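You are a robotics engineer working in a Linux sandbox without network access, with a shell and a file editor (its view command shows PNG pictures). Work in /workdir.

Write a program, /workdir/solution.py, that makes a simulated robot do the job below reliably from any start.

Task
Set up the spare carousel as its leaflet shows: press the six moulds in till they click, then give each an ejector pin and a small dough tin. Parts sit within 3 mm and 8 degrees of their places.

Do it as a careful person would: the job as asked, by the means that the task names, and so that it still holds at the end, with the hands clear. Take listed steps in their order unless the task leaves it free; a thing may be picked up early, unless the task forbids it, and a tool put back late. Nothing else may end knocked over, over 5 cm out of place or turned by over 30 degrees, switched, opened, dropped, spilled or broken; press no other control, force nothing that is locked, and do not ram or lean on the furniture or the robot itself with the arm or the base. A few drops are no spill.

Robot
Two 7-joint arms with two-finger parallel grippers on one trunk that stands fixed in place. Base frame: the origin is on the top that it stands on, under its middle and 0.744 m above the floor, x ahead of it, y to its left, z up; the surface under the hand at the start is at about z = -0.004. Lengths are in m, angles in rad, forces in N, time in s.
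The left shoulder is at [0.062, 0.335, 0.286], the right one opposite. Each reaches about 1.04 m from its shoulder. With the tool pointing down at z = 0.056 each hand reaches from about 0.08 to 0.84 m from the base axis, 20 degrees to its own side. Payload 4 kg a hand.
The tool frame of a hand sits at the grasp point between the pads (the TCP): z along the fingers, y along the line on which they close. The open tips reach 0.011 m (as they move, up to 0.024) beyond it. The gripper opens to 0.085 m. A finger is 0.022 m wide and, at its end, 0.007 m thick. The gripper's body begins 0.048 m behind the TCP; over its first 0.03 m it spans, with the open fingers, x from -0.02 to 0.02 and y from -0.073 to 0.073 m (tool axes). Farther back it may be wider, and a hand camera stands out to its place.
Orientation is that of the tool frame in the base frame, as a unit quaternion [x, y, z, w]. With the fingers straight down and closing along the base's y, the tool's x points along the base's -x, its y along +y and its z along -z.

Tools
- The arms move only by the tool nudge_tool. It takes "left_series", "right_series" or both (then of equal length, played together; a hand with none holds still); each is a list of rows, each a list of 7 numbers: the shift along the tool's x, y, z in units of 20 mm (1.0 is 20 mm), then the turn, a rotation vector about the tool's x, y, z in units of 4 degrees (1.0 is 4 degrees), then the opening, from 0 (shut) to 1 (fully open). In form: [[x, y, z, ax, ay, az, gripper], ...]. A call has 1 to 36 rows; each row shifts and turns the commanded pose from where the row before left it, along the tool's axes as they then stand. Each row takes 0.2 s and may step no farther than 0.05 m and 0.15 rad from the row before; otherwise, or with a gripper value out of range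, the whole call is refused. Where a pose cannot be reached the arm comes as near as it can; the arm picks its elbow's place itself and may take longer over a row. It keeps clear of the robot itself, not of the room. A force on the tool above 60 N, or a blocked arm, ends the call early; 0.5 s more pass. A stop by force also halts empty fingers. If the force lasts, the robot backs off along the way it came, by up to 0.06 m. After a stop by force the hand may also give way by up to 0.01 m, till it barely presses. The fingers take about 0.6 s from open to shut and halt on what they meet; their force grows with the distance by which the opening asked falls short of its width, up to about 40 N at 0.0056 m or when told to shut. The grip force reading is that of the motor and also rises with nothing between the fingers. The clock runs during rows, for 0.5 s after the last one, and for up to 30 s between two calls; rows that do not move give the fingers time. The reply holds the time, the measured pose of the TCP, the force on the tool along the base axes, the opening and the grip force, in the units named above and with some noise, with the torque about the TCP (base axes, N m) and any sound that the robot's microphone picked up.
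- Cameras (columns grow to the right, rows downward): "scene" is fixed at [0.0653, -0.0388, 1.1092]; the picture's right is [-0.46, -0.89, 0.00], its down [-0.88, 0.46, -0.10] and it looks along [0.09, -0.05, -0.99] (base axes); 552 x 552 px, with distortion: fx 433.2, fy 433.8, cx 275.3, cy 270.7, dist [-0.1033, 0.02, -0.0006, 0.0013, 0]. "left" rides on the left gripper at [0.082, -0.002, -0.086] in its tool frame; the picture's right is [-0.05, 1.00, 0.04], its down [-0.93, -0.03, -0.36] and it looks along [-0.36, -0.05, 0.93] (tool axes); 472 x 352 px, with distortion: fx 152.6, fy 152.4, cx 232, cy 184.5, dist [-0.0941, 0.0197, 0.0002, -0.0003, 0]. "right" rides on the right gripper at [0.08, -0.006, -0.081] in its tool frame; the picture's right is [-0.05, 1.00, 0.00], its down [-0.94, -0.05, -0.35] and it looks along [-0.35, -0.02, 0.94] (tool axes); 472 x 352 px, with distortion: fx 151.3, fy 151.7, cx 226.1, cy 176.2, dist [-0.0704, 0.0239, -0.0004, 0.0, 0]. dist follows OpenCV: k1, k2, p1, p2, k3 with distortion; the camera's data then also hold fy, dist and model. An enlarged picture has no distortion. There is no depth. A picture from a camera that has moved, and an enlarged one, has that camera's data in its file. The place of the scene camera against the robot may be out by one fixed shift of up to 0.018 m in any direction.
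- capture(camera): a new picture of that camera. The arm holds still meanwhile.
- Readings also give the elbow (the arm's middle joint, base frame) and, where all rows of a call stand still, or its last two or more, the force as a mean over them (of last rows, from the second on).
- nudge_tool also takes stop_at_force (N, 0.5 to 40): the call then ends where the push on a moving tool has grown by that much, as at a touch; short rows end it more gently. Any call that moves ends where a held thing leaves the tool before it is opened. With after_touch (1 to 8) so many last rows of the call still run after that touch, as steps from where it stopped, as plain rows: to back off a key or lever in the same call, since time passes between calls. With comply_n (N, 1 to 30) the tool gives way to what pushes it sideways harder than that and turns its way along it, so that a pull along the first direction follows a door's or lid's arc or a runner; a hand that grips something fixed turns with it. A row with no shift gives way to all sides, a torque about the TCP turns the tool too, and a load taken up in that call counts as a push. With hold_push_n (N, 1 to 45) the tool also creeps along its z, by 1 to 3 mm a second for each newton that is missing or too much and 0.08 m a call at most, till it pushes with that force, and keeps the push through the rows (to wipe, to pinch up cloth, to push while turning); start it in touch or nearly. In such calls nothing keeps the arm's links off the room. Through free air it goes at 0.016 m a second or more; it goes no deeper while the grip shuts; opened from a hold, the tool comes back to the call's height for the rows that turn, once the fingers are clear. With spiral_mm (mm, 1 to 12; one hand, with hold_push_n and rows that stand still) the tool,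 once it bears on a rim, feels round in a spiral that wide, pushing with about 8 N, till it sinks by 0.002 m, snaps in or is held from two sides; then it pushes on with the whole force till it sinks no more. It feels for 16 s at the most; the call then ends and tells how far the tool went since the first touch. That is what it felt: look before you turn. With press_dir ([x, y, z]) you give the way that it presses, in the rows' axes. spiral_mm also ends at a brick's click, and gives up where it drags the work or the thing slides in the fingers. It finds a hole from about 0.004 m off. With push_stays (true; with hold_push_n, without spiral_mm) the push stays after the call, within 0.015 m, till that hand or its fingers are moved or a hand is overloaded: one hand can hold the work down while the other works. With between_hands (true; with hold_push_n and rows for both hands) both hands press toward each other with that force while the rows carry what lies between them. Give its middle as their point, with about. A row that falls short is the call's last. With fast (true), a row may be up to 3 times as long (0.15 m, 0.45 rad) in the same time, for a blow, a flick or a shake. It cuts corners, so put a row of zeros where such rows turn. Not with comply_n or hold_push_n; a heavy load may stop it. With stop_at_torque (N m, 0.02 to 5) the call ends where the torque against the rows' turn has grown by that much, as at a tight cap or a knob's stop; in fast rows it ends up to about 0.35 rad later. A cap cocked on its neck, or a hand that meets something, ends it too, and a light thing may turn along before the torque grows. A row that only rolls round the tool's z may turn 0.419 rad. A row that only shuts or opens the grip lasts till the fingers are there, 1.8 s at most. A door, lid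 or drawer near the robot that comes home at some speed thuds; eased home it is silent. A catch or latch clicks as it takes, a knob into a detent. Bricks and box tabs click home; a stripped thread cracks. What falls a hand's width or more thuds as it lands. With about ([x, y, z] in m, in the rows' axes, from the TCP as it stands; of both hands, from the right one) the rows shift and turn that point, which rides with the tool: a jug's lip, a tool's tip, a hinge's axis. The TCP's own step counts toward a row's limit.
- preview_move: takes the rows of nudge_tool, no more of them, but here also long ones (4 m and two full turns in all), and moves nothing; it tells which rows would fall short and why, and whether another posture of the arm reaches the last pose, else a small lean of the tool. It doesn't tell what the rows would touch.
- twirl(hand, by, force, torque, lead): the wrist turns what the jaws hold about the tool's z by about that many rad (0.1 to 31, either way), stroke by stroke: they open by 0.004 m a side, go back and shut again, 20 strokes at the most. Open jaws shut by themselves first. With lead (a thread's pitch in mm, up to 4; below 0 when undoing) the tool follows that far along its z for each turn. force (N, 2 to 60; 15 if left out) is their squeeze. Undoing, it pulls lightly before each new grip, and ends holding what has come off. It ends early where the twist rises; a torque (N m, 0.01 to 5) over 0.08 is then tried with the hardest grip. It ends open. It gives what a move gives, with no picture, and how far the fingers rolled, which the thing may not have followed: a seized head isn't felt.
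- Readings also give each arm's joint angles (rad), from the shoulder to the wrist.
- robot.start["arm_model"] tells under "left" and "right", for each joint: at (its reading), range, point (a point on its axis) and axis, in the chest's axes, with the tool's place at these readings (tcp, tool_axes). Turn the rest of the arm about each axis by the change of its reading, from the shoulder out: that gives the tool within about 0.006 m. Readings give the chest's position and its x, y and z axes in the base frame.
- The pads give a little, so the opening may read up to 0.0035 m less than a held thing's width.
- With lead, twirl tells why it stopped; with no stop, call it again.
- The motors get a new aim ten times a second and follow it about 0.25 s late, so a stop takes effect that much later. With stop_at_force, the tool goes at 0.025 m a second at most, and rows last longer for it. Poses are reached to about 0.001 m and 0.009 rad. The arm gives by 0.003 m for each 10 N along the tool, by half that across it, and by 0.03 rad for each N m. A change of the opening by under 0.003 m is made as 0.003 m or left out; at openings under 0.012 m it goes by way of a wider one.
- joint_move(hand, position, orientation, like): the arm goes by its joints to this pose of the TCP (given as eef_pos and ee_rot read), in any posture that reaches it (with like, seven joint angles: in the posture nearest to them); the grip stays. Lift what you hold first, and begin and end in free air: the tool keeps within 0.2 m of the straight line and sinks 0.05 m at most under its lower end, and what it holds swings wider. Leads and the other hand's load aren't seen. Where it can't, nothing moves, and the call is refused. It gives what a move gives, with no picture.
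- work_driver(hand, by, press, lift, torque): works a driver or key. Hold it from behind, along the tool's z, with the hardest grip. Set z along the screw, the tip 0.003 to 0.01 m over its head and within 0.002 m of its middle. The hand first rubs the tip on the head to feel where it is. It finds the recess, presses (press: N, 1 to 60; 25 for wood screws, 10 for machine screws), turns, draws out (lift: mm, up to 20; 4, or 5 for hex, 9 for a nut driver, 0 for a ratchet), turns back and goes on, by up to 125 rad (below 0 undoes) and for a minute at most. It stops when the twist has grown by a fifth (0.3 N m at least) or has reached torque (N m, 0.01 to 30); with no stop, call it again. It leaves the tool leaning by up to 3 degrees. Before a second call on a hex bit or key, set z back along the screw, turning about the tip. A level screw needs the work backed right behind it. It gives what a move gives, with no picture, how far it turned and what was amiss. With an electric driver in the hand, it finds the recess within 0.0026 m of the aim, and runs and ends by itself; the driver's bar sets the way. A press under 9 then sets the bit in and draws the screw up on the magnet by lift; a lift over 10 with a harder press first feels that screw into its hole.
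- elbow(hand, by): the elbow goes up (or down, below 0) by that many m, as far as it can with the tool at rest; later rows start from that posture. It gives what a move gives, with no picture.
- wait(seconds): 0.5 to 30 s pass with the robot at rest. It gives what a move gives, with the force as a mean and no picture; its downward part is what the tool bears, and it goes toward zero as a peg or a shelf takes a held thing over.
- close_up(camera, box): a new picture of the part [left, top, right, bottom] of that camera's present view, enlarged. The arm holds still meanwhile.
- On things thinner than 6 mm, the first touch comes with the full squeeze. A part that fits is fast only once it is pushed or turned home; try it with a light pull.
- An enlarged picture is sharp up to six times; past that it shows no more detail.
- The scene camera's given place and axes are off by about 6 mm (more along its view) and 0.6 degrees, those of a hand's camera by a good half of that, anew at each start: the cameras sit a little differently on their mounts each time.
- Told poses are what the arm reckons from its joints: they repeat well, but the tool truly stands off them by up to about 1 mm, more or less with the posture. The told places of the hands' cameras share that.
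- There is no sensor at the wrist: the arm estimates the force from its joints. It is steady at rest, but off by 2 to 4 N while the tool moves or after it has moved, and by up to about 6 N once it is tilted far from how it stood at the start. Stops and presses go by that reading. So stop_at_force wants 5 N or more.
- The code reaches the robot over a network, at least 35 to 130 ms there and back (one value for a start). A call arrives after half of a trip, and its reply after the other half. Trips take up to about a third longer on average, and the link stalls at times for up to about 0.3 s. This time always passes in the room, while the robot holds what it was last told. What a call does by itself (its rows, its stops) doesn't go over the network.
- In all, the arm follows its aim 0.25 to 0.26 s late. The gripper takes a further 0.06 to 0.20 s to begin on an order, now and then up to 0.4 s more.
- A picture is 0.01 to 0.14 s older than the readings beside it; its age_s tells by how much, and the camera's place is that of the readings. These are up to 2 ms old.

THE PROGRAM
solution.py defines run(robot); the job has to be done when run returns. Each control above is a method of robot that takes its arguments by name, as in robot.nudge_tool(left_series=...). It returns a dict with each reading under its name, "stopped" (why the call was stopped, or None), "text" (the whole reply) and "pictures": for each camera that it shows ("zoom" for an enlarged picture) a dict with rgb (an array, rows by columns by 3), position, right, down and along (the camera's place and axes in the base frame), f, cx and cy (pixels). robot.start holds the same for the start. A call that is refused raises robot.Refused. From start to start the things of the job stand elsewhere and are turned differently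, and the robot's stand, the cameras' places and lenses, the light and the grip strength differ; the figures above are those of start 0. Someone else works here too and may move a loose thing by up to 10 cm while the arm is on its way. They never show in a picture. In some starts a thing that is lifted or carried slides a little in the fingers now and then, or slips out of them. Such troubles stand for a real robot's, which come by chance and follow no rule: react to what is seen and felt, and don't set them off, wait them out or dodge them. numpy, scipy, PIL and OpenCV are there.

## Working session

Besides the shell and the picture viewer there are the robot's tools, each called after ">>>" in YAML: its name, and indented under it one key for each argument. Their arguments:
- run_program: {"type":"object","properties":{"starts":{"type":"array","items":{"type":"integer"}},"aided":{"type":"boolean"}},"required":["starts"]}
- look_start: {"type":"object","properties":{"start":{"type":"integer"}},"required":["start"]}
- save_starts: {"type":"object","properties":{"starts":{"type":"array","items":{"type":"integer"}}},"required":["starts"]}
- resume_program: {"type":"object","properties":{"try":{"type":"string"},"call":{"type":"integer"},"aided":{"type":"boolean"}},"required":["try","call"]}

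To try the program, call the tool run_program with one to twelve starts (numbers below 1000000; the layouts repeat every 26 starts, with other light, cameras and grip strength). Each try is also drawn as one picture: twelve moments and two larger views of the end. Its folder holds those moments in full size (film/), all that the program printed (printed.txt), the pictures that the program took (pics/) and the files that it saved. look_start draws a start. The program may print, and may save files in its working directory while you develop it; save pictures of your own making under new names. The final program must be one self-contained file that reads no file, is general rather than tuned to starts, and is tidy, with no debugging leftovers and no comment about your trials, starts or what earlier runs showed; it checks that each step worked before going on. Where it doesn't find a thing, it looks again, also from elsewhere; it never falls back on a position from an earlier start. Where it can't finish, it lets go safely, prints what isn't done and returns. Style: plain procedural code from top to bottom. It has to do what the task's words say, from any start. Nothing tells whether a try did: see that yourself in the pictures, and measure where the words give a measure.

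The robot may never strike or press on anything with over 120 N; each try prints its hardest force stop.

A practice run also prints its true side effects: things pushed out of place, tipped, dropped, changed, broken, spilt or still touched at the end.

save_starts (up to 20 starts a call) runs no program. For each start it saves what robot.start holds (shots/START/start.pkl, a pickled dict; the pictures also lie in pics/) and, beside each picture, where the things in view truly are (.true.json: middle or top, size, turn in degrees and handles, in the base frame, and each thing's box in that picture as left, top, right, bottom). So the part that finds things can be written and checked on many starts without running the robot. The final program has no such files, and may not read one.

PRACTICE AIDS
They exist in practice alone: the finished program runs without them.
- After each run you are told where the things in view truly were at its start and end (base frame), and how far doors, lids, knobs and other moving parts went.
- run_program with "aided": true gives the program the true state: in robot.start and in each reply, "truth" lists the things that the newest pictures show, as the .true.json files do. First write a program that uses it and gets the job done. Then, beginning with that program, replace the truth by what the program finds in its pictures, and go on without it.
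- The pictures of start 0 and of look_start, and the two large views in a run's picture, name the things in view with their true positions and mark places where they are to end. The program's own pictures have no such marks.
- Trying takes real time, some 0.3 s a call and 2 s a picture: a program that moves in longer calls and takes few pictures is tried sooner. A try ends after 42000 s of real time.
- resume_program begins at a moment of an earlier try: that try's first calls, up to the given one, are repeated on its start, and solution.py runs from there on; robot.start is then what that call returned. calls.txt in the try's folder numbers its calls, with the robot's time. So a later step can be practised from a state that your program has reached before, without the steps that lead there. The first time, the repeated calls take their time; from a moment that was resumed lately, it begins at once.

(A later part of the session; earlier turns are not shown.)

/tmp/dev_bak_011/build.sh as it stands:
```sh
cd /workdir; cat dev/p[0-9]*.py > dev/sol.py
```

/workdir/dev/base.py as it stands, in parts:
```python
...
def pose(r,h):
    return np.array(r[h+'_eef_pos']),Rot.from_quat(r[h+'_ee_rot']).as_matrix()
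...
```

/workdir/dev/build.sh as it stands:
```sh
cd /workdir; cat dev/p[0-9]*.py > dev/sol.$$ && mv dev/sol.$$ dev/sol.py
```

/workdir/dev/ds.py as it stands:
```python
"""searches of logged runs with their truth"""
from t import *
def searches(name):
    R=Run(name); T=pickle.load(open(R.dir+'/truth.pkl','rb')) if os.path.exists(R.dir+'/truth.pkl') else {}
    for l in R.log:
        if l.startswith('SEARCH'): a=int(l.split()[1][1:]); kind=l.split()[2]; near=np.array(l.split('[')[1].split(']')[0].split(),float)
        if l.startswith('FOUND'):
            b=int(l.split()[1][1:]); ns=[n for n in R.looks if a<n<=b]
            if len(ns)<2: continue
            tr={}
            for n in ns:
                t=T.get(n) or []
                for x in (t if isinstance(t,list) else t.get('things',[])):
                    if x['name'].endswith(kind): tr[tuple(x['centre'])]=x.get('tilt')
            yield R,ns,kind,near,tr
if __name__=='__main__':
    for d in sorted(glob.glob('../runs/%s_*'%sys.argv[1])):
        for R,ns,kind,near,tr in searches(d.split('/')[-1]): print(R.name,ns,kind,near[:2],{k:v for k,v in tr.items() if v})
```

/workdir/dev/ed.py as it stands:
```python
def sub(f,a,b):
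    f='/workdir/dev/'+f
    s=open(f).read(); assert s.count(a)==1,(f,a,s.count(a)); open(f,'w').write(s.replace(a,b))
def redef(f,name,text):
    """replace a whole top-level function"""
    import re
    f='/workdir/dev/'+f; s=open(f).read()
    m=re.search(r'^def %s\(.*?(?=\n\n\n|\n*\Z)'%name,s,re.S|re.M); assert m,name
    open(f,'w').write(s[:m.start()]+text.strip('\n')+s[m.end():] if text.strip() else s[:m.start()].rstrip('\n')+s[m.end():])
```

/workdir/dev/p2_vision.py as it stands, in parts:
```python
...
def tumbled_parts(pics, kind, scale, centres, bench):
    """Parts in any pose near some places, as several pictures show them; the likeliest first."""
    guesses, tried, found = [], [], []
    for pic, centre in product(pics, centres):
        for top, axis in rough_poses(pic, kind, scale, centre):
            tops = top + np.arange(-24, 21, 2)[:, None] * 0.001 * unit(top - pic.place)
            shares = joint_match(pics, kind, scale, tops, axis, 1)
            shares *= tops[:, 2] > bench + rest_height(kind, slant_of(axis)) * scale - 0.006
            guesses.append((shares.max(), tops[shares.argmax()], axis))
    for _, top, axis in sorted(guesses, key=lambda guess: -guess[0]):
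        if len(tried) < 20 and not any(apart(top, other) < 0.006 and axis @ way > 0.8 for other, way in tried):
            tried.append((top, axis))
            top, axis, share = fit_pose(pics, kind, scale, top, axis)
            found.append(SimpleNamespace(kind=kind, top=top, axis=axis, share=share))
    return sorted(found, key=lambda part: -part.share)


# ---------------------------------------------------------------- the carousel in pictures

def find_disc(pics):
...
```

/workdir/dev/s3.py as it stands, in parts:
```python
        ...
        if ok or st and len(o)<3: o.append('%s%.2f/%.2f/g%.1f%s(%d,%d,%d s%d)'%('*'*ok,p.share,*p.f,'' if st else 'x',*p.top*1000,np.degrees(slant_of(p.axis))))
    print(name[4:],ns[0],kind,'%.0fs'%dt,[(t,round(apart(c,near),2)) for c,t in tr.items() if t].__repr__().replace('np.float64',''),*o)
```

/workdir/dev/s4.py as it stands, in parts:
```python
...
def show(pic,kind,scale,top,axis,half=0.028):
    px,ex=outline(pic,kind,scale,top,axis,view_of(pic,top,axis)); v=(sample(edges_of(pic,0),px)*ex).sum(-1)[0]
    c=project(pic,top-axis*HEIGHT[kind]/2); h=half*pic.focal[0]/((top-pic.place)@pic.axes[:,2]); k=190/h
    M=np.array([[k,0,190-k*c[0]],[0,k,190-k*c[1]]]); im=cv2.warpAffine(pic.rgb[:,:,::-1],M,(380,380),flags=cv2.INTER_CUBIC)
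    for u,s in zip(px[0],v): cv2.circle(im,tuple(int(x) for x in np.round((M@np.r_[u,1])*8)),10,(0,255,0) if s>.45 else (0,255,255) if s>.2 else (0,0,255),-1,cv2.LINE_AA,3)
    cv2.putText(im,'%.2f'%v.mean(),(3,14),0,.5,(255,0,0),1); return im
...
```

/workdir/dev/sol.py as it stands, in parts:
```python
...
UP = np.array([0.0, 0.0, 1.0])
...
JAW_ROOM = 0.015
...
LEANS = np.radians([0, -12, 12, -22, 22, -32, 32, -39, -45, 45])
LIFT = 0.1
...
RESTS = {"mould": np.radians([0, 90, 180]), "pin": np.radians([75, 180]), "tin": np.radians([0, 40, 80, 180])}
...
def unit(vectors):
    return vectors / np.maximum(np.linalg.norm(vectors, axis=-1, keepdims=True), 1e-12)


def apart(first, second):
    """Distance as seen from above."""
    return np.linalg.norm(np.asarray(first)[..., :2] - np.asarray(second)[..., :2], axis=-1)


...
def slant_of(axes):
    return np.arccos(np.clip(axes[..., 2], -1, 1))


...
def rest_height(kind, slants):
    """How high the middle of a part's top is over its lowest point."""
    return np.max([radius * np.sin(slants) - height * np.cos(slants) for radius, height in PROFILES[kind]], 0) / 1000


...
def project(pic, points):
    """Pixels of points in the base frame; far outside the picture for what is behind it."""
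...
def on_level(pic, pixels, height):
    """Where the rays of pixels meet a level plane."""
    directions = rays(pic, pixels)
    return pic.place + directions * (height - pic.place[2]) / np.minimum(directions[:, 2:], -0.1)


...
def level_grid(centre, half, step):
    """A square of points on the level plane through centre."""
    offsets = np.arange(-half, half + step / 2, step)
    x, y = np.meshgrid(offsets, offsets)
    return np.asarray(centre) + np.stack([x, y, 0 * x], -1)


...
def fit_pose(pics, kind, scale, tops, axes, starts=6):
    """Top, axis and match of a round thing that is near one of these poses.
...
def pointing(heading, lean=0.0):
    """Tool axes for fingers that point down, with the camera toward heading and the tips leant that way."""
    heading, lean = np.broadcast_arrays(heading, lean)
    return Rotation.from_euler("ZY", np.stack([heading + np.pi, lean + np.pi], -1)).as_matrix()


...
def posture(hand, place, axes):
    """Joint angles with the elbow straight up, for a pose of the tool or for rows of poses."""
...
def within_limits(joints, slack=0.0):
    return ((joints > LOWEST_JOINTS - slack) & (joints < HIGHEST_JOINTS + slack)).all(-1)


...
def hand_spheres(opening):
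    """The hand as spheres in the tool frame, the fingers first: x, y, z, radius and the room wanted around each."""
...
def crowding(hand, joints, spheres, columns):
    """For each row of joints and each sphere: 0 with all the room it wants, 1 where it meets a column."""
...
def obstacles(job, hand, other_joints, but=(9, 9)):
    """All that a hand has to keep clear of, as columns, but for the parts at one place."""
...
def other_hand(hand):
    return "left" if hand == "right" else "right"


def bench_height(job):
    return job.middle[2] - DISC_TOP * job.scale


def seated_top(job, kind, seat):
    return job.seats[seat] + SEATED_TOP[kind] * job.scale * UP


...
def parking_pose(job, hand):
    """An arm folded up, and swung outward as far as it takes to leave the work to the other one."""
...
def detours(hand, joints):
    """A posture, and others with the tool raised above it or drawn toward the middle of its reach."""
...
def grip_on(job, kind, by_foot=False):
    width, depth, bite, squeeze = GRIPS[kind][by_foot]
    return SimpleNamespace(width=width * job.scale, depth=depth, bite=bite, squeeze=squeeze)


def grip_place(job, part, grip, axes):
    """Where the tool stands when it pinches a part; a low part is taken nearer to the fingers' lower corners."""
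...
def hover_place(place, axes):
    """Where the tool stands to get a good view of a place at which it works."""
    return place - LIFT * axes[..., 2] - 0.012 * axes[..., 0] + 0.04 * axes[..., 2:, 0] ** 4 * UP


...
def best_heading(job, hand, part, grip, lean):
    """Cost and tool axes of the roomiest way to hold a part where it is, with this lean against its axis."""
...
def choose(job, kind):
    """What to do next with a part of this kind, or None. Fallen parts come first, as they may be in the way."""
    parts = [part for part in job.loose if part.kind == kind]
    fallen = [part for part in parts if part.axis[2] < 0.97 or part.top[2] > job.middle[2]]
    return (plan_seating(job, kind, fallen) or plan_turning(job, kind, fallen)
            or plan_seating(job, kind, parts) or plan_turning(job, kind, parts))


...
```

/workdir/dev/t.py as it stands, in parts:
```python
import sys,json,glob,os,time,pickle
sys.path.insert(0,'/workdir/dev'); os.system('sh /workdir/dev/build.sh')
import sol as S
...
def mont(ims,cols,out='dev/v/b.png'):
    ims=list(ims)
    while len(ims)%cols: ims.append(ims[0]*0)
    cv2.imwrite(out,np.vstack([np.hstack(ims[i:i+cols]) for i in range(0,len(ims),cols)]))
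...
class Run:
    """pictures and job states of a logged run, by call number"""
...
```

View /workdir/dev/v/b.png

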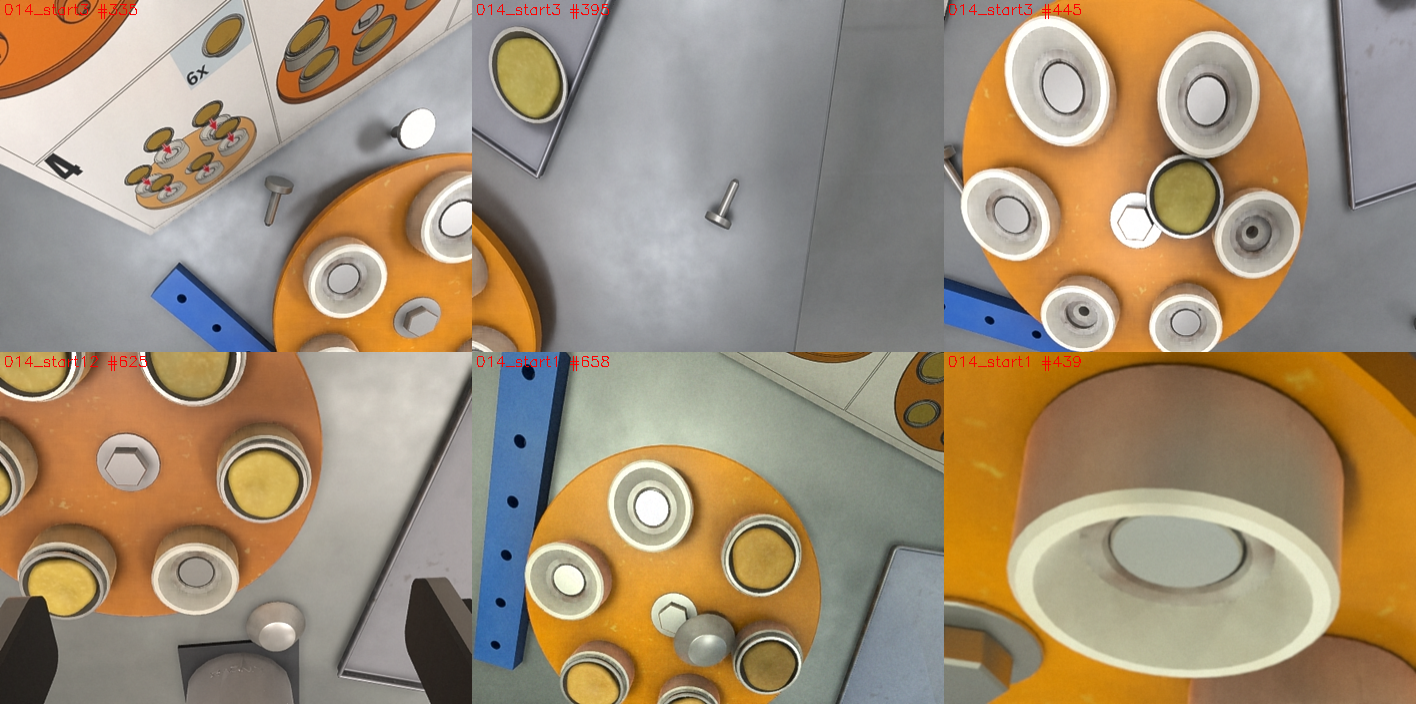

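```bash
cd /workdir; sed -n '/PLAN #417/,/#460 look/p' runs/014_start1/printed.txt | cut -c1-220
```

```text
PLAN #417 pin [1, 2, 1, 2, 1, 1] left [0.4576 0.1466 0.0084] [-0.65 -0.72  0.24] seat 0 tilt 37 lean -39 cost 3.76 1.0s
   #418 818 l nudge n2 d[0. 0. 0.] g38.7  -> [0.4613 0.1241 0.2402] F[1.7, 1.4, 0.4] op 38.3/0 q3 0.01 
   #419 820 l jm [0.4054 0.0892 0.1503] q [ 1.04  0.59  0.    1.85  0.72  1.06 -2.35] -> [0.405  0.0895 0.1498] F[0.4, 0.5, 2.5] op 38.3/0 q3 0.03 
   #420 822 l jm [0.4054 0.0892 0.1003] q [ 1.04  0.69  0.    1.88  0.77  0.96 -2.46] -> [0.4049 0.0891 0.0996] F[0.4, 0.2, 2.0] op 38.3/0 q3 -0.01 
   #421 look
  AGAIN d [0.4494 0.3783 0.    ] [-0.65 -0.72  0.24] 0.51
   #422 824 l nudge n8 d[41.9  0.9 61.8] g38.7  -> [0.453  0.1411 0.0762] F[0.7, 0.7, 1.2] op 38.3/0 q3 0.06 
   #423 826 l nudge n5 d[-11.5  -0.1  15. ] g38.7 {'stop_at_force': 6} -> [0.4534 0.1406 0.057 ] F[1.4, -0.1, 3.0] op 38.3/0 q3 0.08 
   #424 look
  AGAIN d [ 0.3831 -0.4458  0.    ] [-0.65 -0.72  0.24] 0.60
   #425 828 l nudge n2 d[-10.2  -0.1  13.2] g38.7  -> [0.4528 0.1409 0.0404] F[0.9, 0.8, 2.2] op 38.3/0 q3 0.09 
   #426 829 l nudge n5 d[-10.9   0.6  14.4] g38.7 {'stop_at_force': 6} -> [0.4528 0.1405 0.0224] F[1.2, 0.8, 1.8] op 38.3/0 q3 0.11 
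   #427 831 l nudge n2 d[0. 0. 0.] g15.7  -> [0.4529 0.1404 0.0223] F[1.3, 0.8, 2.0] op 23.2/40 q3 0.11 
   #428 833 l nudge n7 d[ 57.8  -0.2 -76.4] g15.7  -> [0.4533 0.1413 0.1179] F[0.0, 0.2, 0.3] op 23.2/40 q3 0.03 
   #429 834 l jm [0.4546 0.1423 0.1685] q [ 0.88  0.53  0.    1.87  0.78  1.01 -2.24] -> [0.4549 0.1424 0.1689] F[0.6, 1.1, 2.7] op 23.2/40 q3 0.01 
   #430 839 l jm [ 0.4285 -0.0256  0.1913] q [ 0.38  0.58  0.    1.71 -0.83  1.02 -1.09] -> [ 0.4291 -0.0255  0.1914] F[-0.5, 0.0, -1.6] op 23.2/40 q3 -0.02 
   #431 840 l jm [ 0.4285 -0.0256  0.1413] q [ 0.38  0.66  0.    1.75 -0.9   0.94 -0.97] -> [ 0.4279 -0.0256  0.1408] F[0.2, 0.6, -1.8] op 23.2/40 q3 -0.01 
   #432 look
AIM held d [0.1211 1.3266 0.006 ] axis [-0.628   0.0002 -0.7782] [-0.6162  0.0084 -0.7876] share 0.48
AIM target [ 0.55 -2.1   0.  ]
   #433 842 l nudge n1 d[ 0.2  0.5 -0.8] g15.7  -> [ 0.4288 -0.0249  0.1413] F[0.1, -0.5, -2.3] op 23.2/40 q3 -0.01 
   #434 844 l nudge n4 d[19.7 -0.1 25. ] g15.7  -> [ 0.4293 -0.026   0.1096] F[-0.2, 0.6, -0.5] op 23.2/40 q3 -0.03 
   #435 846 l nudge n8 d[ 9.6 -1.  11. ] g15.7 {'stop_at_force': 5} -> [ 0.429  -0.0249  0.095 ] F[2.0, 0.2, 0.3] op 23.2/40 q3 -0.04 
   #436 847 l nudge n2 d[0. 0. 0.] g31.7  -> [ 0.4282 -0.0249  0.0951] F[0.3, 0.3, -0.9] op 32.0/0 q3 -0.04 
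   #437 848 l nudge n4 d[-41.1   0.1 -50.4] g31.7  -> [ 0.4285 -0.025   0.1607] F[0.7, 0.0, -2.8] op 32.0/0 q3 -0.01 
   #438 850 l nudge n3 d[ 41.3   0.2 -33.9] g31.7  -> [0.4473 0.0251 0.1604] F[-0.9, -0.9, -1.2] op 32.0/0 q3 0.02 
   #439 look
NOT SEATED #439 pin [-0.55 -0.65  0.  ] 0.29
PUT FAILED #439
SEARCH #439 pin [0.4473 0.0251 0.1604]
   #440 858 l jm [0.4633 0.0443 0.24  ] q [0.62 0.49 0.   1.43 0.   1.22 1.65] -> [0.4635 0.0443 0.2401] F[0.1, 1.7, 1.0] op 32.0/0 q3 -0.02 
   #441 859 l nudge n2 d[0. 0. 0.] g85.0  -> [0.4635 0.044  0.2399] F[0.1, 1.7, 1.0] op 85.1/0 q3 -0.02 
   #442 look
   #443 865 l jm [0.4277 0.0406 0.24  ] q [ 0.67  0.43  0.    1.52  0.    1.18 -0.  ] -> [0.4277 0.0407 0.2401] F[0.6, 1.2, 1.0] op 85.1/0 q3 0.01 
   #444 look
   #445 871 l jm [0.4324 0.005  0.24  ] q [ 0.72  0.49  0.    1.43 -0.    1.22 -1.65] -> [0.4326 0.0051 0.24  ] F[-0.2, 0.1, 0.9] op 85.1/0 q3 0.02 
   #446 look
FOUND #446 pin 165,-239(0.59) 258,-198(0.68) 450,16(0.84) 424,-34(0.81)
PLAN #446 pin [1, 2, 1, 2, 1, 1] left [ 0.4243 -0.0348  0.058 ]  seat 2 tilt -0 lean -0 cost 0.54 1.0s
   #447 875 l nudge n2 d[0. 0. 0.] g38.7  -> [0.4327 0.0052 0.24  ] F[-0.6, 0.2, 0.6] op 38.9/0 q3 0.02 
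   #448 881 l jm [ 0.4166 -0.0256  0.1731] q [ 0.78  0.58  0.    1.51 -0.    1.05  0.09] -> [ 0.4165 -0.0257  0.1734] F[0.4, 1.1, 0.6] op 38.9/0 q3 -0.02 
   #449 look
NOT SEATED #449 pin [-2.1  2.   0. ] 0.64
   #450 look
  AGAIN d [-0.4   0.35  0.  ]  0.72
   #451 883 l nudge n5 d[11.5  0.  47.3] g38.7  -> [ 0.4236 -0.0338  0.1256] F[-0.8, 1.4, -0.5] op 38.9/0 q3 -0.02 
   #452 885 l nudge n5 d[ 0.7  0.2 17.5] g38.7 {'stop_at_force': 6} -> [ 0.424  -0.0347  0.1084] F[-0.5, 0.4, 0.6] op 38.9/0 q3 -0.02 
   #453 look
  AGAIN d [-0.15  0.15  0.  ]  0.51
   #454 886 l nudge n2 d[-0.6 -0.1 17.3] g38.7  -> [ 0.4244 -0.0339  0.0917] F[0.2, 1.6, 2.8] op 38.9/0 q3 -0.02 
   #455 887 l nudge n5 d[-0.1  0.7 18.6] g38.7 {'stop_at_force': 6} -> [ 0.424  -0.0338  0.0917] F[0.6, 0.4, 0.1] op 38.9/0 q3 -0.02 ['stopped in row 3 (..force']
   #456 888 l nudge n5 d[ 0.2  0.5 18.6] g38.7 {'stop_at_force': 6} -> [ 0.4243 -0.034   0.0917] F[1.2, 0.7, 0.6] op 38.9/0 q3 -0.02 ['stopped in row 2 (..force']
   #457 890 l nudge n6 d[ -0.3   0.7 -77.2] g38.7  -> [ 0.4233 -0.0347  0.1697] F[-0.2, 0.6, -1.4] op 38.9/0 q3 -0.03 
TAKE FAILED #457 mould  | pin 165,-239(0.59) 258,-198(0.68) 449,17(0.62) 423,-34(0.51) | tin 461,-310(0.54) 363,-347(0.59) 505,-397(0.52) 423,-427(0.59) 295,-384(0.57) 328,-449(0.66)
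PLAN #457 pin [1, 2, 1, 2, 1, 1] left [ 0.4237 -0.0343  0.058 ]  seat 2 tilt -0 lean -0 cost 0.54 1.1s
   #458 893 l jm [ 0.4124 -0.0302  0.1731] q [ 0.8   0.58  0.    1.51 -0.    1.05 -0.45] -> [ 0.4126 -0.0297  0.173 ] F[0.8, 1.2, -0.9] op 38.9/0 q3 0.02 
   #459 look
NOT SEATED #459 pin [-1.65  1.75  0.  ] 0.60
   #460 look
```

```bash
cd /workdir/dev; cat > d1.py <<'EOF'
from t import *
import copy
R=Run('014_start3')
def state(R,n): return copy.deepcopy(R.job(n))
job=state(R,397); print(job.middle,job.scale,job.seats[:,:2],job.filled,list(job.camera_error),job.clutter[-1])
g=grip_on(job,'pin')
for p in [p for p in job.loose if p.kind=='pin']+[SimpleNamespace(kind='pin',top=seated_top(job,'pin',s),axis=UP) for s in range(6)]:
    print(p.top,p.axis,[round(best_heading(job,'right',p,g,l)[0],1) for l in LEANS])
print(np.round(np.array(job.bare)[:,:2],2).tolist())
EOF
python3 d1.py | sed 's/np.float64//g'
```

```text
[ 0.3985 -0.6605  0.0471] 1.0935402729108397 [[ 0.4709 -0.6073]
 [ 0.3883 -0.5709]
 [ 0.3159 -0.6242]
 [ 0.3259 -0.7137]
 [ 0.4082 -0.75  ]
 [ 0.4811 -0.6965]] [2, 1, 2, 1, 2, 2] ['right'] [50.3791  5.74   50.      2.    ]
[ 0.555  -0.5897  0.0119] [ 0.7771 -0.576   0.2534] [(inf), (inf), (inf), (inf), (inf), (inf), (inf), (inf), (inf), (inf)]
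[ 0.1009 -0.7617  0.0119] [0.3355 0.9078 0.2518] [(inf), (inf), (inf), (inf), (inf), (inf), (inf), (inf), (inf), (inf)]
[ 0.4709 -0.6073  0.0637] [0. 0. 1.] [(0.1), (0.2), (0.2), (0.4), (0.4), (0.6), (0.7), (0.8), (1.2), (1.0)]
[ 0.3883 -0.5709  0.0637] [0. 0. 1.] [(0.1), (0.2), (0.2), (0.4), (0.4), (0.6), (0.7), (0.8), (1.1), (1.1)]
[ 0.3159 -0.6242  0.0637] [0. 0. 1.] [(0.1), (0.2), (0.2), (0.4), (0.4), (0.6), (0.7), (0.8), (1.0), (1.6)]
[ 0.3259 -0.7137  0.0637] [0. 0. 1.] [(0.1), (0.2), (0.2), (0.4), (0.4), (0.6), (0.7), (0.7), (0.9), (1.0)]
[ 0.4082 -0.75    0.0637] [0. 0. 1.] [(0.1), (0.2), (0.2), (0.4), (0.4), (0.6), (0.6), (0.8), (1.0), (1.1)]
[ 0.4811 -0.6965  0.0637] [0. 0. 1.] [(0.1), (0.2), (0.2), (0.4), (0.4), (0.6), (0.6), (1.0), (3.7), (1.5)]
[[0.16, -0.84], [0.1, -0.78], [0.16, -0.78], [0.52, -0.78], [0.1, -0.72], [0.22, -0.72], [0.1, -0.66], [0.22, -0.66], [0.22, -0.6], [0.1, -0.54], [0.16, -0.54], [0.22, -0.54], [0.1, -0.48], [0.16, -0.48], [0.22, -0.48], [0.28, -0.48], [0.1, -0.42], [0.46, -0.42], [0.58, -0.42], [0.16, -0.36], [0.46, -0.36], [0.7, -0.36], [0.16, -0.3], [0.64, -0.3], [0.7, -0.3], [0.28, -0.24], [0.52, -0.24], [0.58, -0.24], [0.64, -0.24], [0.28, -0.18]]
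```

```bash
cd /workdir/dev; cat > d1.py <<'EOF'
from t import *
import copy
import matplotlib; matplotlib.use('Agg'); import matplotlib.pyplot as plt
EOF
python3 -c "import matplotlib" ; cat > d1.py <<'EOF'
from t import *
import copy
def state(R,n): return copy.deepcopy(R.job(n))
def plot(job,c=None,half=0.5,size=700):
    c=job.middle if c is None else c
    im=np.full((size,size,3),255,np.uint8); k=size/2/half
    P=lambda p:(int(size/2-(p[1]-c[1])*k),int(size/2-(p[0]-c[0])*k))
    hand=list(job.camera_error)[0]
    cols=obstacles(job,hand,job.now[other_hand(hand)+'_joint angles'])
    for x,y,r,t in sorted(cols.tolist(),key=lambda c:c[3]):
        v=int(np.clip(t/0.3,0,1)*255); col=cv2.applyColorMap(np.uint8([[v]]),cv2.COLORMAP_JET)[0,0].tolist()
        if r>20: 
            n=unit(np.array([x,y])); p=np.array([x,y])-r*n; cv2.line(im,P(p+2*n[::-1]*[1,-1]),P(p-2*n[::-1]*[1,-1]),(0,0,0),2)
        elif r<1: cv2.circle(im,P((x,y)),max(int(r*k),2),col,-1 if r<0.01 else 1)
    for b in job.bare: cv2.drawMarker(im,P(b),(0,160,0),0,8)
    return im
def why(job,hand,part,grip,lean,n=3):
    tilt = Rotation.from_euler("ZY", [np.arctan2(part.axis[1], part.axis[0]), slant_of(part.axis)])
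    axes = tilt.as_matrix() @ pointing(np.arange(36) * np.pi / 18, lean); places=grip_place(job,part,grip,axes)
    columns = obstacles(job, hand, posture(other_hand(hand), *parking_pose(job, other_hand(hand))), part.top)
    J=[posture(hand,p,axes) for p in (places,places+LIFT*UP,hover_place(places,axes))]
    ok=within_limits(np.array(J)).all(0)&(axes[:,2,2]<-0.3)&(abs(axes[:,2,1])<0.4)
    T=np.array([crowding(hand,j,hand_spheres(grip.width+JAW_ROOM),columns) for j in J[::2]])
    return [(round(float(T[:,i].max()),2),'lean %.0f'%np.degrees(lean),'head %d'%(i*10),'hover' if T[1,i].max()>T[0,i].max() else 'grip','sph %d'%T[:,i].max(0).argmax()) for i in np.flatnonzero(ok)]
if __name__=='__main__':
  ims=[]
  for r,n,kind,xy in (('014_start3',421,'pin',(0.555,-0.589)),('014_start3',447,'tin',(0.383,-0.697)),('014_start12',627,'tin',(0.129,-0.365)),('014_start1',700,'tin',(0.35,-0.116))):
    job=state(Run(r),n); p=min(job.loose,key=lambda p:apart(p.top,xy)); print(r,kind,p.top,p.axis)
    for hand in job.camera_error:
        for foot in (0,1):
            print(' ',hand,foot,sorted(sum([why(job,hand,p,grip_on(job,kind,foot),l) for l in np.radians(np.arange(-180,180,10))],[]))[:3])
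    if n!=447: ims.append(plot(job,size=600))
  mont(ims,3,'/workdir/dev/v/b.png')
EOF
python3 d1.py | sed 's/np.float64//g'
```

```text
014_start3 pin [ 0.555  -0.5897  0.0119] [ 0.7771 -0.576   0.2534]
  right 0 [(1.28, 'lean 80', 'head 0', 'grip', 'sph 7'), (1.35, 'lean -90', 'head 170', 'grip', 'sph 9'), (1.35, 'lean 90', 'head 350', 'grip', 'sph 8')]
  right 1 [(1.2, 'lean -80', 'head 170', 'grip', 'sph 3'), (1.2, 'lean -90', 'head 170', 'grip', 'sph 6'), (1.2, 'lean 80', 'head 350', 'grip', 'sph 0')]
014_start3 tin [ 0.3832 -0.6974  0.0556] [0.2694 0.2116 0.9395]
  right 0 [(1.4, 'lean 0', 'head 210', 'grip', 'sph 2'), (1.4, 'lean 0', 'head 30', 'grip', 'sph 1'), (1.44, 'lean -10', 'head 30', 'grip', 'sph 3')]
  right 1 [(1.55, 'lean -10', 'head 210', 'grip', 'sph 3'), (1.55, 'lean 0', 'head 210', 'grip', 'sph 0'), (1.55, 'lean 0', 'head 30', 'grip', 'sph 3')]
014_start12 tin [ 0.1294 -0.3653 -0.0022] [-0.0302 -0.0217 -0.9993]
  right 0 [(1.15, 'lean 140', 'head 250', 'grip', 'sph 10'), (1.29, 'lean 140', 'head 280', 'grip', 'sph 1'), (1.31, 'lean 130', 'head 280', 'grip', 'sph 16')]
  right 1 [(1.14, 'lean 140', 'head 250', 'grip', 'sph 10'), (1.18, 'lean 140', 'head 280', 'grip', 'sph 1'), (1.31, 'lean 130', 'head 280', 'grip', 'sph 16')]
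  left 0 [(1.95, 'lean 150', 'head 210', 'grip', 'sph 0'), (2.07, 'lean -130', 'head 20', 'grip', 'sph 14'), (2.19, 'lean 160', 'head 210', 'grip', 'sph 0')]
  left 1 [(1.78, 'lean 150', 'head 210', 'grip', 'sph 0'), (1.95, 'lean 160', 'head 210', 'grip', 'sph 0'), (2.08, 'lean -130', 'head 20', 'grip', 'sph 14')]
014_start1 tin [ 0.3502 -0.1169  0.0476] [ 0.0527  0.2037 -0.9776]
  right 0 [(0.98, 'lean -170', 'head 190', 'grip', 'sph 6'), (0.98, 'lean 170', 'head 10', 'grip', 'sph 7'), (1.13, 'lean -160', 'head 190', 'grip', 'sph 2')]
  right 1 [(1.0, 'lean -170', 'head 190', 'grip', 'sph 4'), (1.0, 'lean 170', 'head 10', 'grip', 'sph 5'), (1.1, 'lean -160', 'head 190', 'grip', 'sph 6')]
  left 0 [(0.98, 'lean -170', 'head 190', 'grip', 'sph 6'), (0.98, 'lean 170', 'head 10', 'grip', 'sph 7'), (1.13, 'lean -160', 'head 190', 'grip', 'sph 2')]
  left 1 [(1.0, 'lean -170', 'head 190', 'grip', 'sph 4'), (1.0, 'lean 170', 'head 10', 'grip', 'sph 5'), (1.1, 'lean -160', 'head 190', 'grip', 'sph 6')]Traceback (most recent call last):
  File "<string>", line 1, in <module>
    import matplotlib
ModuleNotFoundError: No module named 'matplotlib'
```

View /workdir/dev/v/b.png

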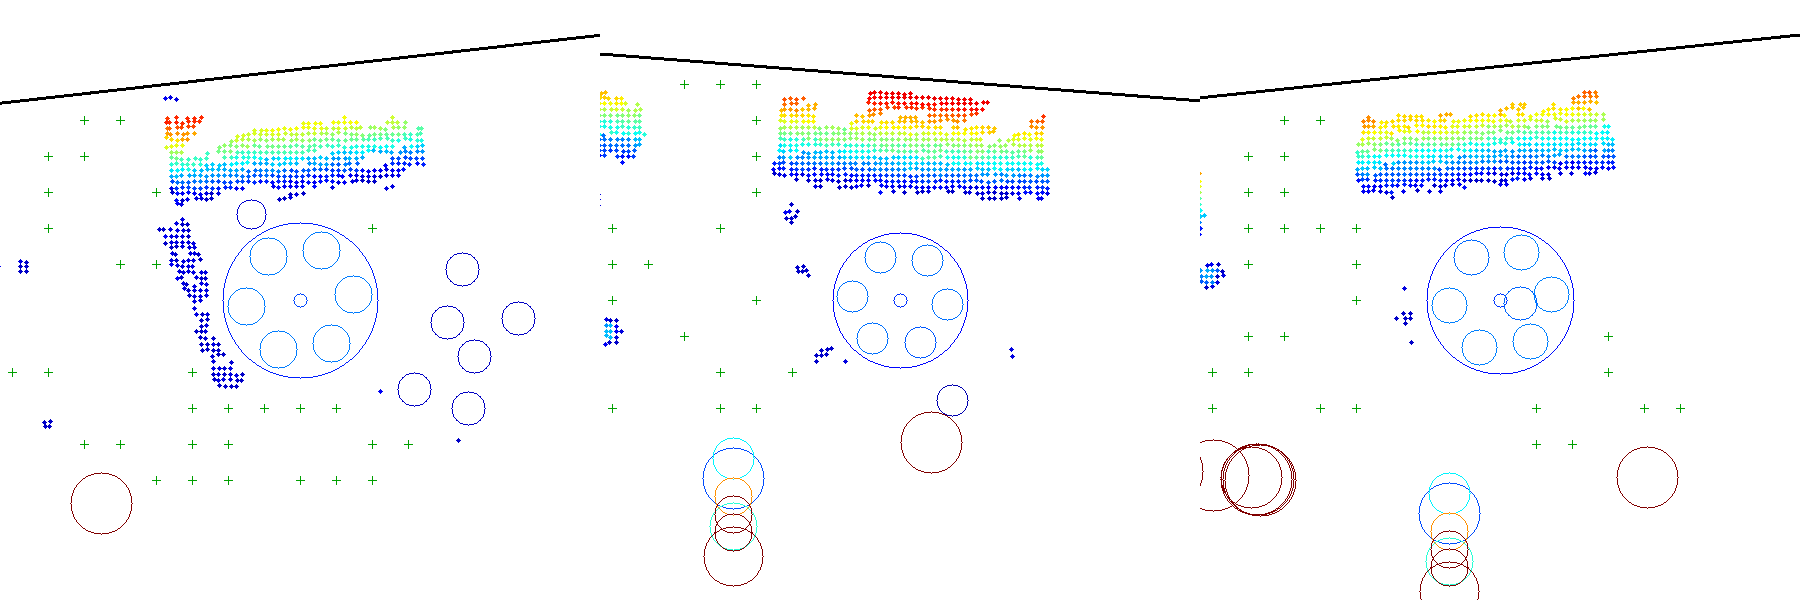

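```bash
cd /workdir/dev; sed -n '/FOUND #427/,+6p' ../runs/014_start3/printed.txt | cut -c1-220; cat > d2.py <<'EOF'
from d1 import *
job=state(Run('014_start3'),427); p=choose(job,'pin'); print(p.cost,p.seat)
place=hover_place(grip_place(job,p.part,p.grip,p.take_axes),p.take_axes); goal=posture('right',place,p.take_axes); start=np.array(job.now['right_joint angles']); print(start,goal)
cols=obstacles(job,'right',job.now['left_joint angles']); sp=hand_spheres(0.04)
print(np.array(detours('right',goal)))
for a in detours('right',start)[:8:3]:
  for b in detours('right',goal):
    T=crowding('right',np.linspace(a,b,20),sp,cols); T2=crowding('right',np.linspace(b,goal,20),sp,cols); print(T.max(),T.max(0).argmax(),T2.max(),T2.max(0).argmax())
EOF
python3 d2.py
```

```text
FOUND #427 pin 554,-589(0.41 ax[ 0.78 -0.58  0.25]) 107,-763(0.45 ax[0.48 0.84 0.25])
PLAN #427 pin [2, 1, 2, 1, 2, 2] right [ 0.1076 -0.7637  0.012 ] [0.48 0.84 0.25] seat 3 tilt 53 lean -22 cost 2.23 0.3s
   #428 916 r nudge n2 d[0. 0. 0.] g39.9  -> [ 0.08   -0.7727  0.2399] F[0.8, 1.1, -0.4] op 39.9/0 q3 -0.00 
TRAVEL FAILED #428 right [ 0.1568 -0.678   0.089 ]
PLAN #428 pin [2, 1, 2, 1, 2, 2] right [ 0.1076 -0.7637  0.012 ] [0.48 0.84 0.25] seat 3 tilt 53 lean -22 cost 4.23 0.3s
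TRAVEL FAILED #428 right [ 0.1568 -0.678   0.089 ]
PLAN #428 pin [2, 1, 2, 1, 2, 2] right [ 0.1076 -0.7637  0.012 ] [0.48 0.84 0.25] seat 3 tilt 53 lean -22 cost 6.23 0.3s
2.234094700916027 3
[-1.531  0.379 -0.002  1.609  0.     1.152  1.662] [-0.5435  0.7757  0.      2.486  -1.4591 -0.9371 -0.1493]
[[-0.5435  0.7757  0.      2.486  -1.4591 -0.9371 -0.1493]
 [-0.5728  0.6594  0.      2.4582 -1.5367 -0.928   0.0299]
 [-0.5435 -0.0443 -0.      2.1164  0.9982  1.2623 -1.973 ]
 [-0.5914 -0.0105 -0.      2.0839  1.0141  1.2261 -1.9506]
 [-0.6047 -0.0001 -0.      2.0737  1.0183  1.2161 -1.9441]]
4.271074009064803 4 0.0 0
1.9061888150142907 4 0.0 0
0.0 0 4.881643226455217 5
0.0 0 4.478023678676873 5
0.0 0 4.323120296112188 5
4.636703964778019 4 0.0 0
1.7176017472580798 0 0.0 0
0.0 0 4.881643226455217 5
0.0 0 4.478023678676873 5
0.0 0 4.323120296112188 5
4.604485558118008 4 0.0 0
1.201176648394761 0 0.0 0
0.0 0 4.881643226455217 5
0.0 0 4.478023678676873 5
0.0 0 4.323120296112188 5
```

```bash
cd /workdir/dev; cat > d3.py <<'EOF'
from s4 import *
for r,a,top,axis in (('014_start10',342,(0.177,0.087,0.009),(-0.41,0.88,0.25)),('014_start10',411,(0.177,0.087,0.009),(-0.41,0.88,0.25)),('014_start3',414,(0.108,-0.764,0.012),(0.48,0.84,0.25))):
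    R=Run(r); ns=[n for n in R.looks if n>a][:3]; job=R.job(ns[0]); pics=[R.pic(n) for n in ns]; top=np.array(top); axis=unit(np.array(axis))
    top,axis,sh=fit_pose(pics,'pin',job.scale,level_grid(top,0.003,0.001).reshape(-1,3),axis); print(top,axis,sh,np.degrees(slant_of(axis)),bench_height(job)+rest_height('pin',slant_of(axis))*job.scale)
    for p in pics: ims.append(show(p,'pin',job.scale,top,axis))
    for p in pics:
        t,a,s=fit_pose([p],'pin',job.scale,level_grid(top,0.003,0.0005).reshape(-1,3),axis); print('   ',p.hand,(on_level(p,project(p,t),top[2])[0]-top)*1000,a,s)
mont([cv2.resize(i,(300,300)) for i in ims],5,'/workdir/dev/v/b.png')
EOF
python3 d3.py
```

```text
[0.1766 0.0865 0.0046] [-0.407   0.8759  0.259 ] 0.3890359558633871 74.98703371642429 0.008797982076118099
    right [-0.3378  1.6876 -0.    ] [-0.4116  0.8594  0.3032] 0.3719419236794865
    right [-0.4041 -0.1959 -0.    ] [-0.4191  0.8682  0.2656] 0.44060413046825725
    right [-0.1344 -0.3092 -0.    ] [-0.4071  0.8759  0.259 ] 0.5432089653819168
[0.1783 0.0874 0.0096] [-0.3879  0.8729  0.296 ] 0.3282426898619684 72.7820060432079 0.010135232248851886
    left [ 0.0968 -0.2518 -0.    ] [-0.4047  0.8768  0.2596] 0.3283413911054174
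    left [-0.0109  0.3295 -0.    ] [-0.3777  0.8618  0.3387] 0.33674738239365715
    left [-0.7524 -0.5229 -0.    ] [-0.3923  0.8706  0.2967] 0.35927838795786055
[ 0.1075 -0.7636  0.0116] [0.4804 0.8406 0.2502] 0.4295087243945579 75.51137975817298 0.011818622581959582
    right [ 0.2912 -0.4574 -0.    ] [0.4834 0.8373 0.2556] 0.4211169884973105
    right [-0.0211 -0.0529 -0.    ] [0.4804 0.8406 0.2502] 0.40247946319601796
    right [ 0.0088  0.0382 -0.    ] [0.4891 0.8388 0.2392] 0.49402415836095465
```

View /workdir/dev/v/b.png

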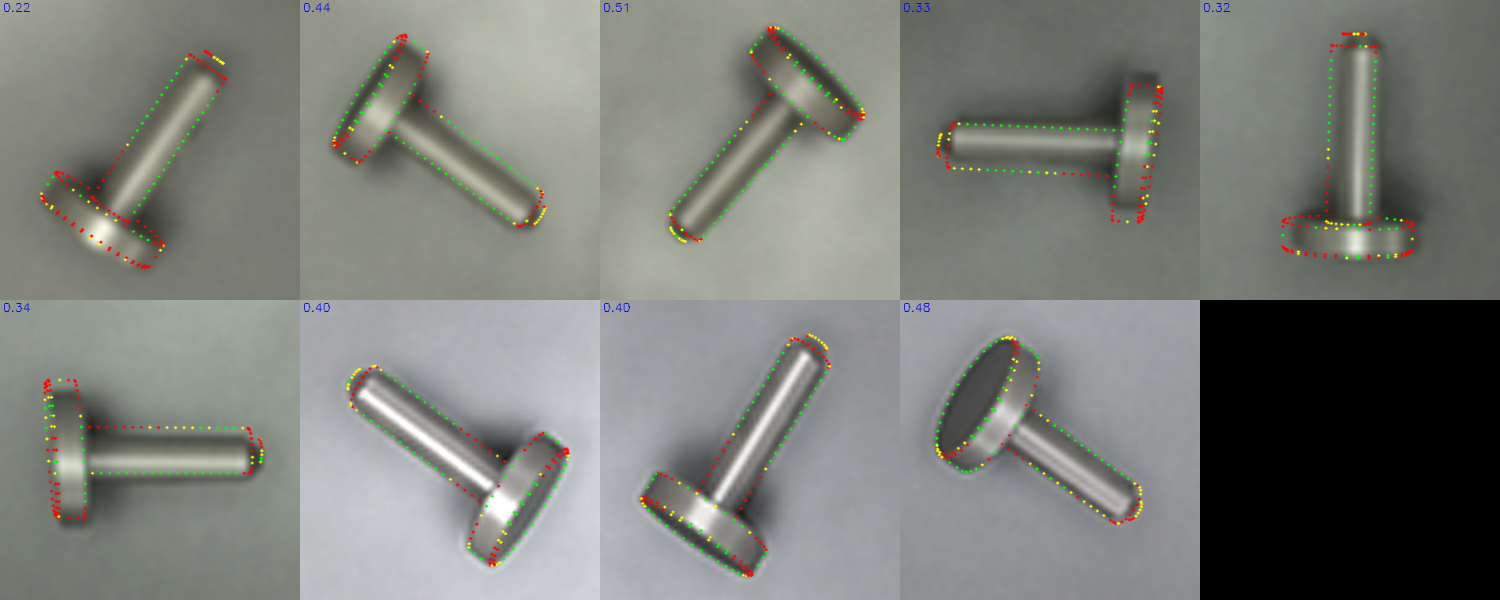

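```bash
cd /workdir/dev; cat s2.py s3.py; ls /tmp/*.pkl | head
```

```text
"""run the any-pose detector on logged searches: python3 s2.py RUN part(0|1)"""
from ds import *
_t=tumbled_parts; out=[]
jobs=[x for d in sorted(glob.glob('../runs/%s'%sys.argv[1])) for x in searches(d.split('/')[-1])]
for R,ns,kind,near,tr in jobs[int(sys.argv[2])::2]:
    job=R.job(ns[0]); pics=[R.pic(n) for n in ns]; job.loose=[p for p in job.loose if p.axis[2]==1]
    for p in pics: notice(job,p)
    found=[]; t0=time.time()
    def tp(*a): found.extend(_t(*a)); return []
    S.tumbled_parts=tp; near=np.r_[near[:2],bench_height(job)]
    S.find_fallen(job,kind,pics,near)
    out.append((R.name,ns,kind,near,tr,found,time.time()-t0))
pickle.dump(out,open('/tmp/s2_%s.pkl'%sys.argv[2],'wb'))
from ds import *
def feats(pics,job,p):
    V=[];A=[];W=[]
    for pic in pics:
        px,ex=outline(pic,p.kind,job.scale,p.top,p.axis,view_of(pic,p.top,p.axis)); V.append((sample(edges_of(pic,0),px)*ex).sum(-1)[0]); A.append(ex[0])
    bal=[]
    for v,e in zip(V,A):
        D=level(np.arange(12)*np.pi/6)[:,:2]; w=np.linalg.norm(e,axis=1); m=(unit(e)@D.T<0.5); bal.append(((v@m)/(w@m+1e-9)).min())
    pts=p.top-np.linspace(.2,.8,7)[:,None]*p.axis*HEIGHT[p.kind]*job.scale
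    col=np.array([sample(pic.rgb,project(pic,pts[None]))[0] for pic in pics],float); g=np.median(col.min(-1)/(col.max(-1)+1))
    return np.mean(bal),g
if __name__=='__main__':
  for name,ns,kind,near,tr,found,dt in sorted(sum((pickle.load(open('/tmp/s2_%d.pkl'%i,'rb')) for i in (0,1)),[]),key=lambda x:x[:2]):
    R=Run(name); job=R.job(ns[0]); o=[]; pics=[R.pic(n) for n in ns]; seen=[]
    for p in found: p.f=feats(pics,job,p)
    for p in sorted(found,key=lambda p:-min(p.f[0],p.share)):
        ok=any(np.linalg.norm(middle_of(p)-c)<0.012 and abs(np.degrees(slant_of(p.axis))-t)<20 for c,t in tr.items())
        st=settle(job,p)
        if any(apart(p.top,q.top)<.01 and p.axis@q.axis>.9 for q in seen): continue
        seen.append(p)
        if ok or st and len(o)<3: o.append('%s%.2f/%.2f/g%.1f%s(%d,%d,%d s%d)'%('*'*ok,p.share,*p.f,'' if st else 'x',*p.top*1000,np.degrees(slant_of(p.axis))))
    print(name[4:],ns[0],kind,'%.0fs'%dt,[(t,round(apart(c,near),2)) for c,t in tr.items() if t].__repr__().replace('np.float64',''),*o)
/tmp/s2_0.pkl
/tmp/s2_1.pkl
```

```bash
cd /workdir/dev; cat > e.py <<'EOF'
from ed import *
sub('p2_vision.py','''            top, axis, share = fit_pose(pics, kind, scale, top, axis)
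            found.append(''','''            top, axis, share = fit_pose(pics, kind, scale, top, axis)
            if kind == "pin" and share > 0.2 and abs(axis[2] - np.cos(RESTS[kind][0])) > 0.05 and abs(axis[2]) < 0.75:
                lying = unit(axis * [1, 1, 0]) * np.sin(RESTS[kind][0]) + np.cos(RESTS[kind][0]) * UP
                tops = top + 0.0015 * np.array(list(product(range(-3, 4), range(-3, 4), range(-4, 5))))
                top, axis, share = max((top, axis, share), fit_pose(pics, kind, scale, tops, lying),
                                       key=lambda pose: pose[2])
            found.append(''')
EOF
python3 e.py; python3 -c "import t"; sed -i "s#os.system('sh /workdir/dev/build.sh')#os.environ.get('NB') or os.system('sh /workdir/dev/build.sh')#" t.py; (NB=1 OMP_NUM_THREADS=1 nohup python3 s2.py '01[24]_*' 0 > /tmp/s2a 2>&1 &) ; (NB=1 OMP_NUM_THREADS=1 nohup python3 s2.py '01[24]_*' 1 > /tmp/s2b 2>&1 &); sleep 5; cat build.sh
```

```text
cd /workdir; cat dev/p[0-9]*.py > dev/sol.$$ && mv dev/sol.$$ dev/sol.py
```

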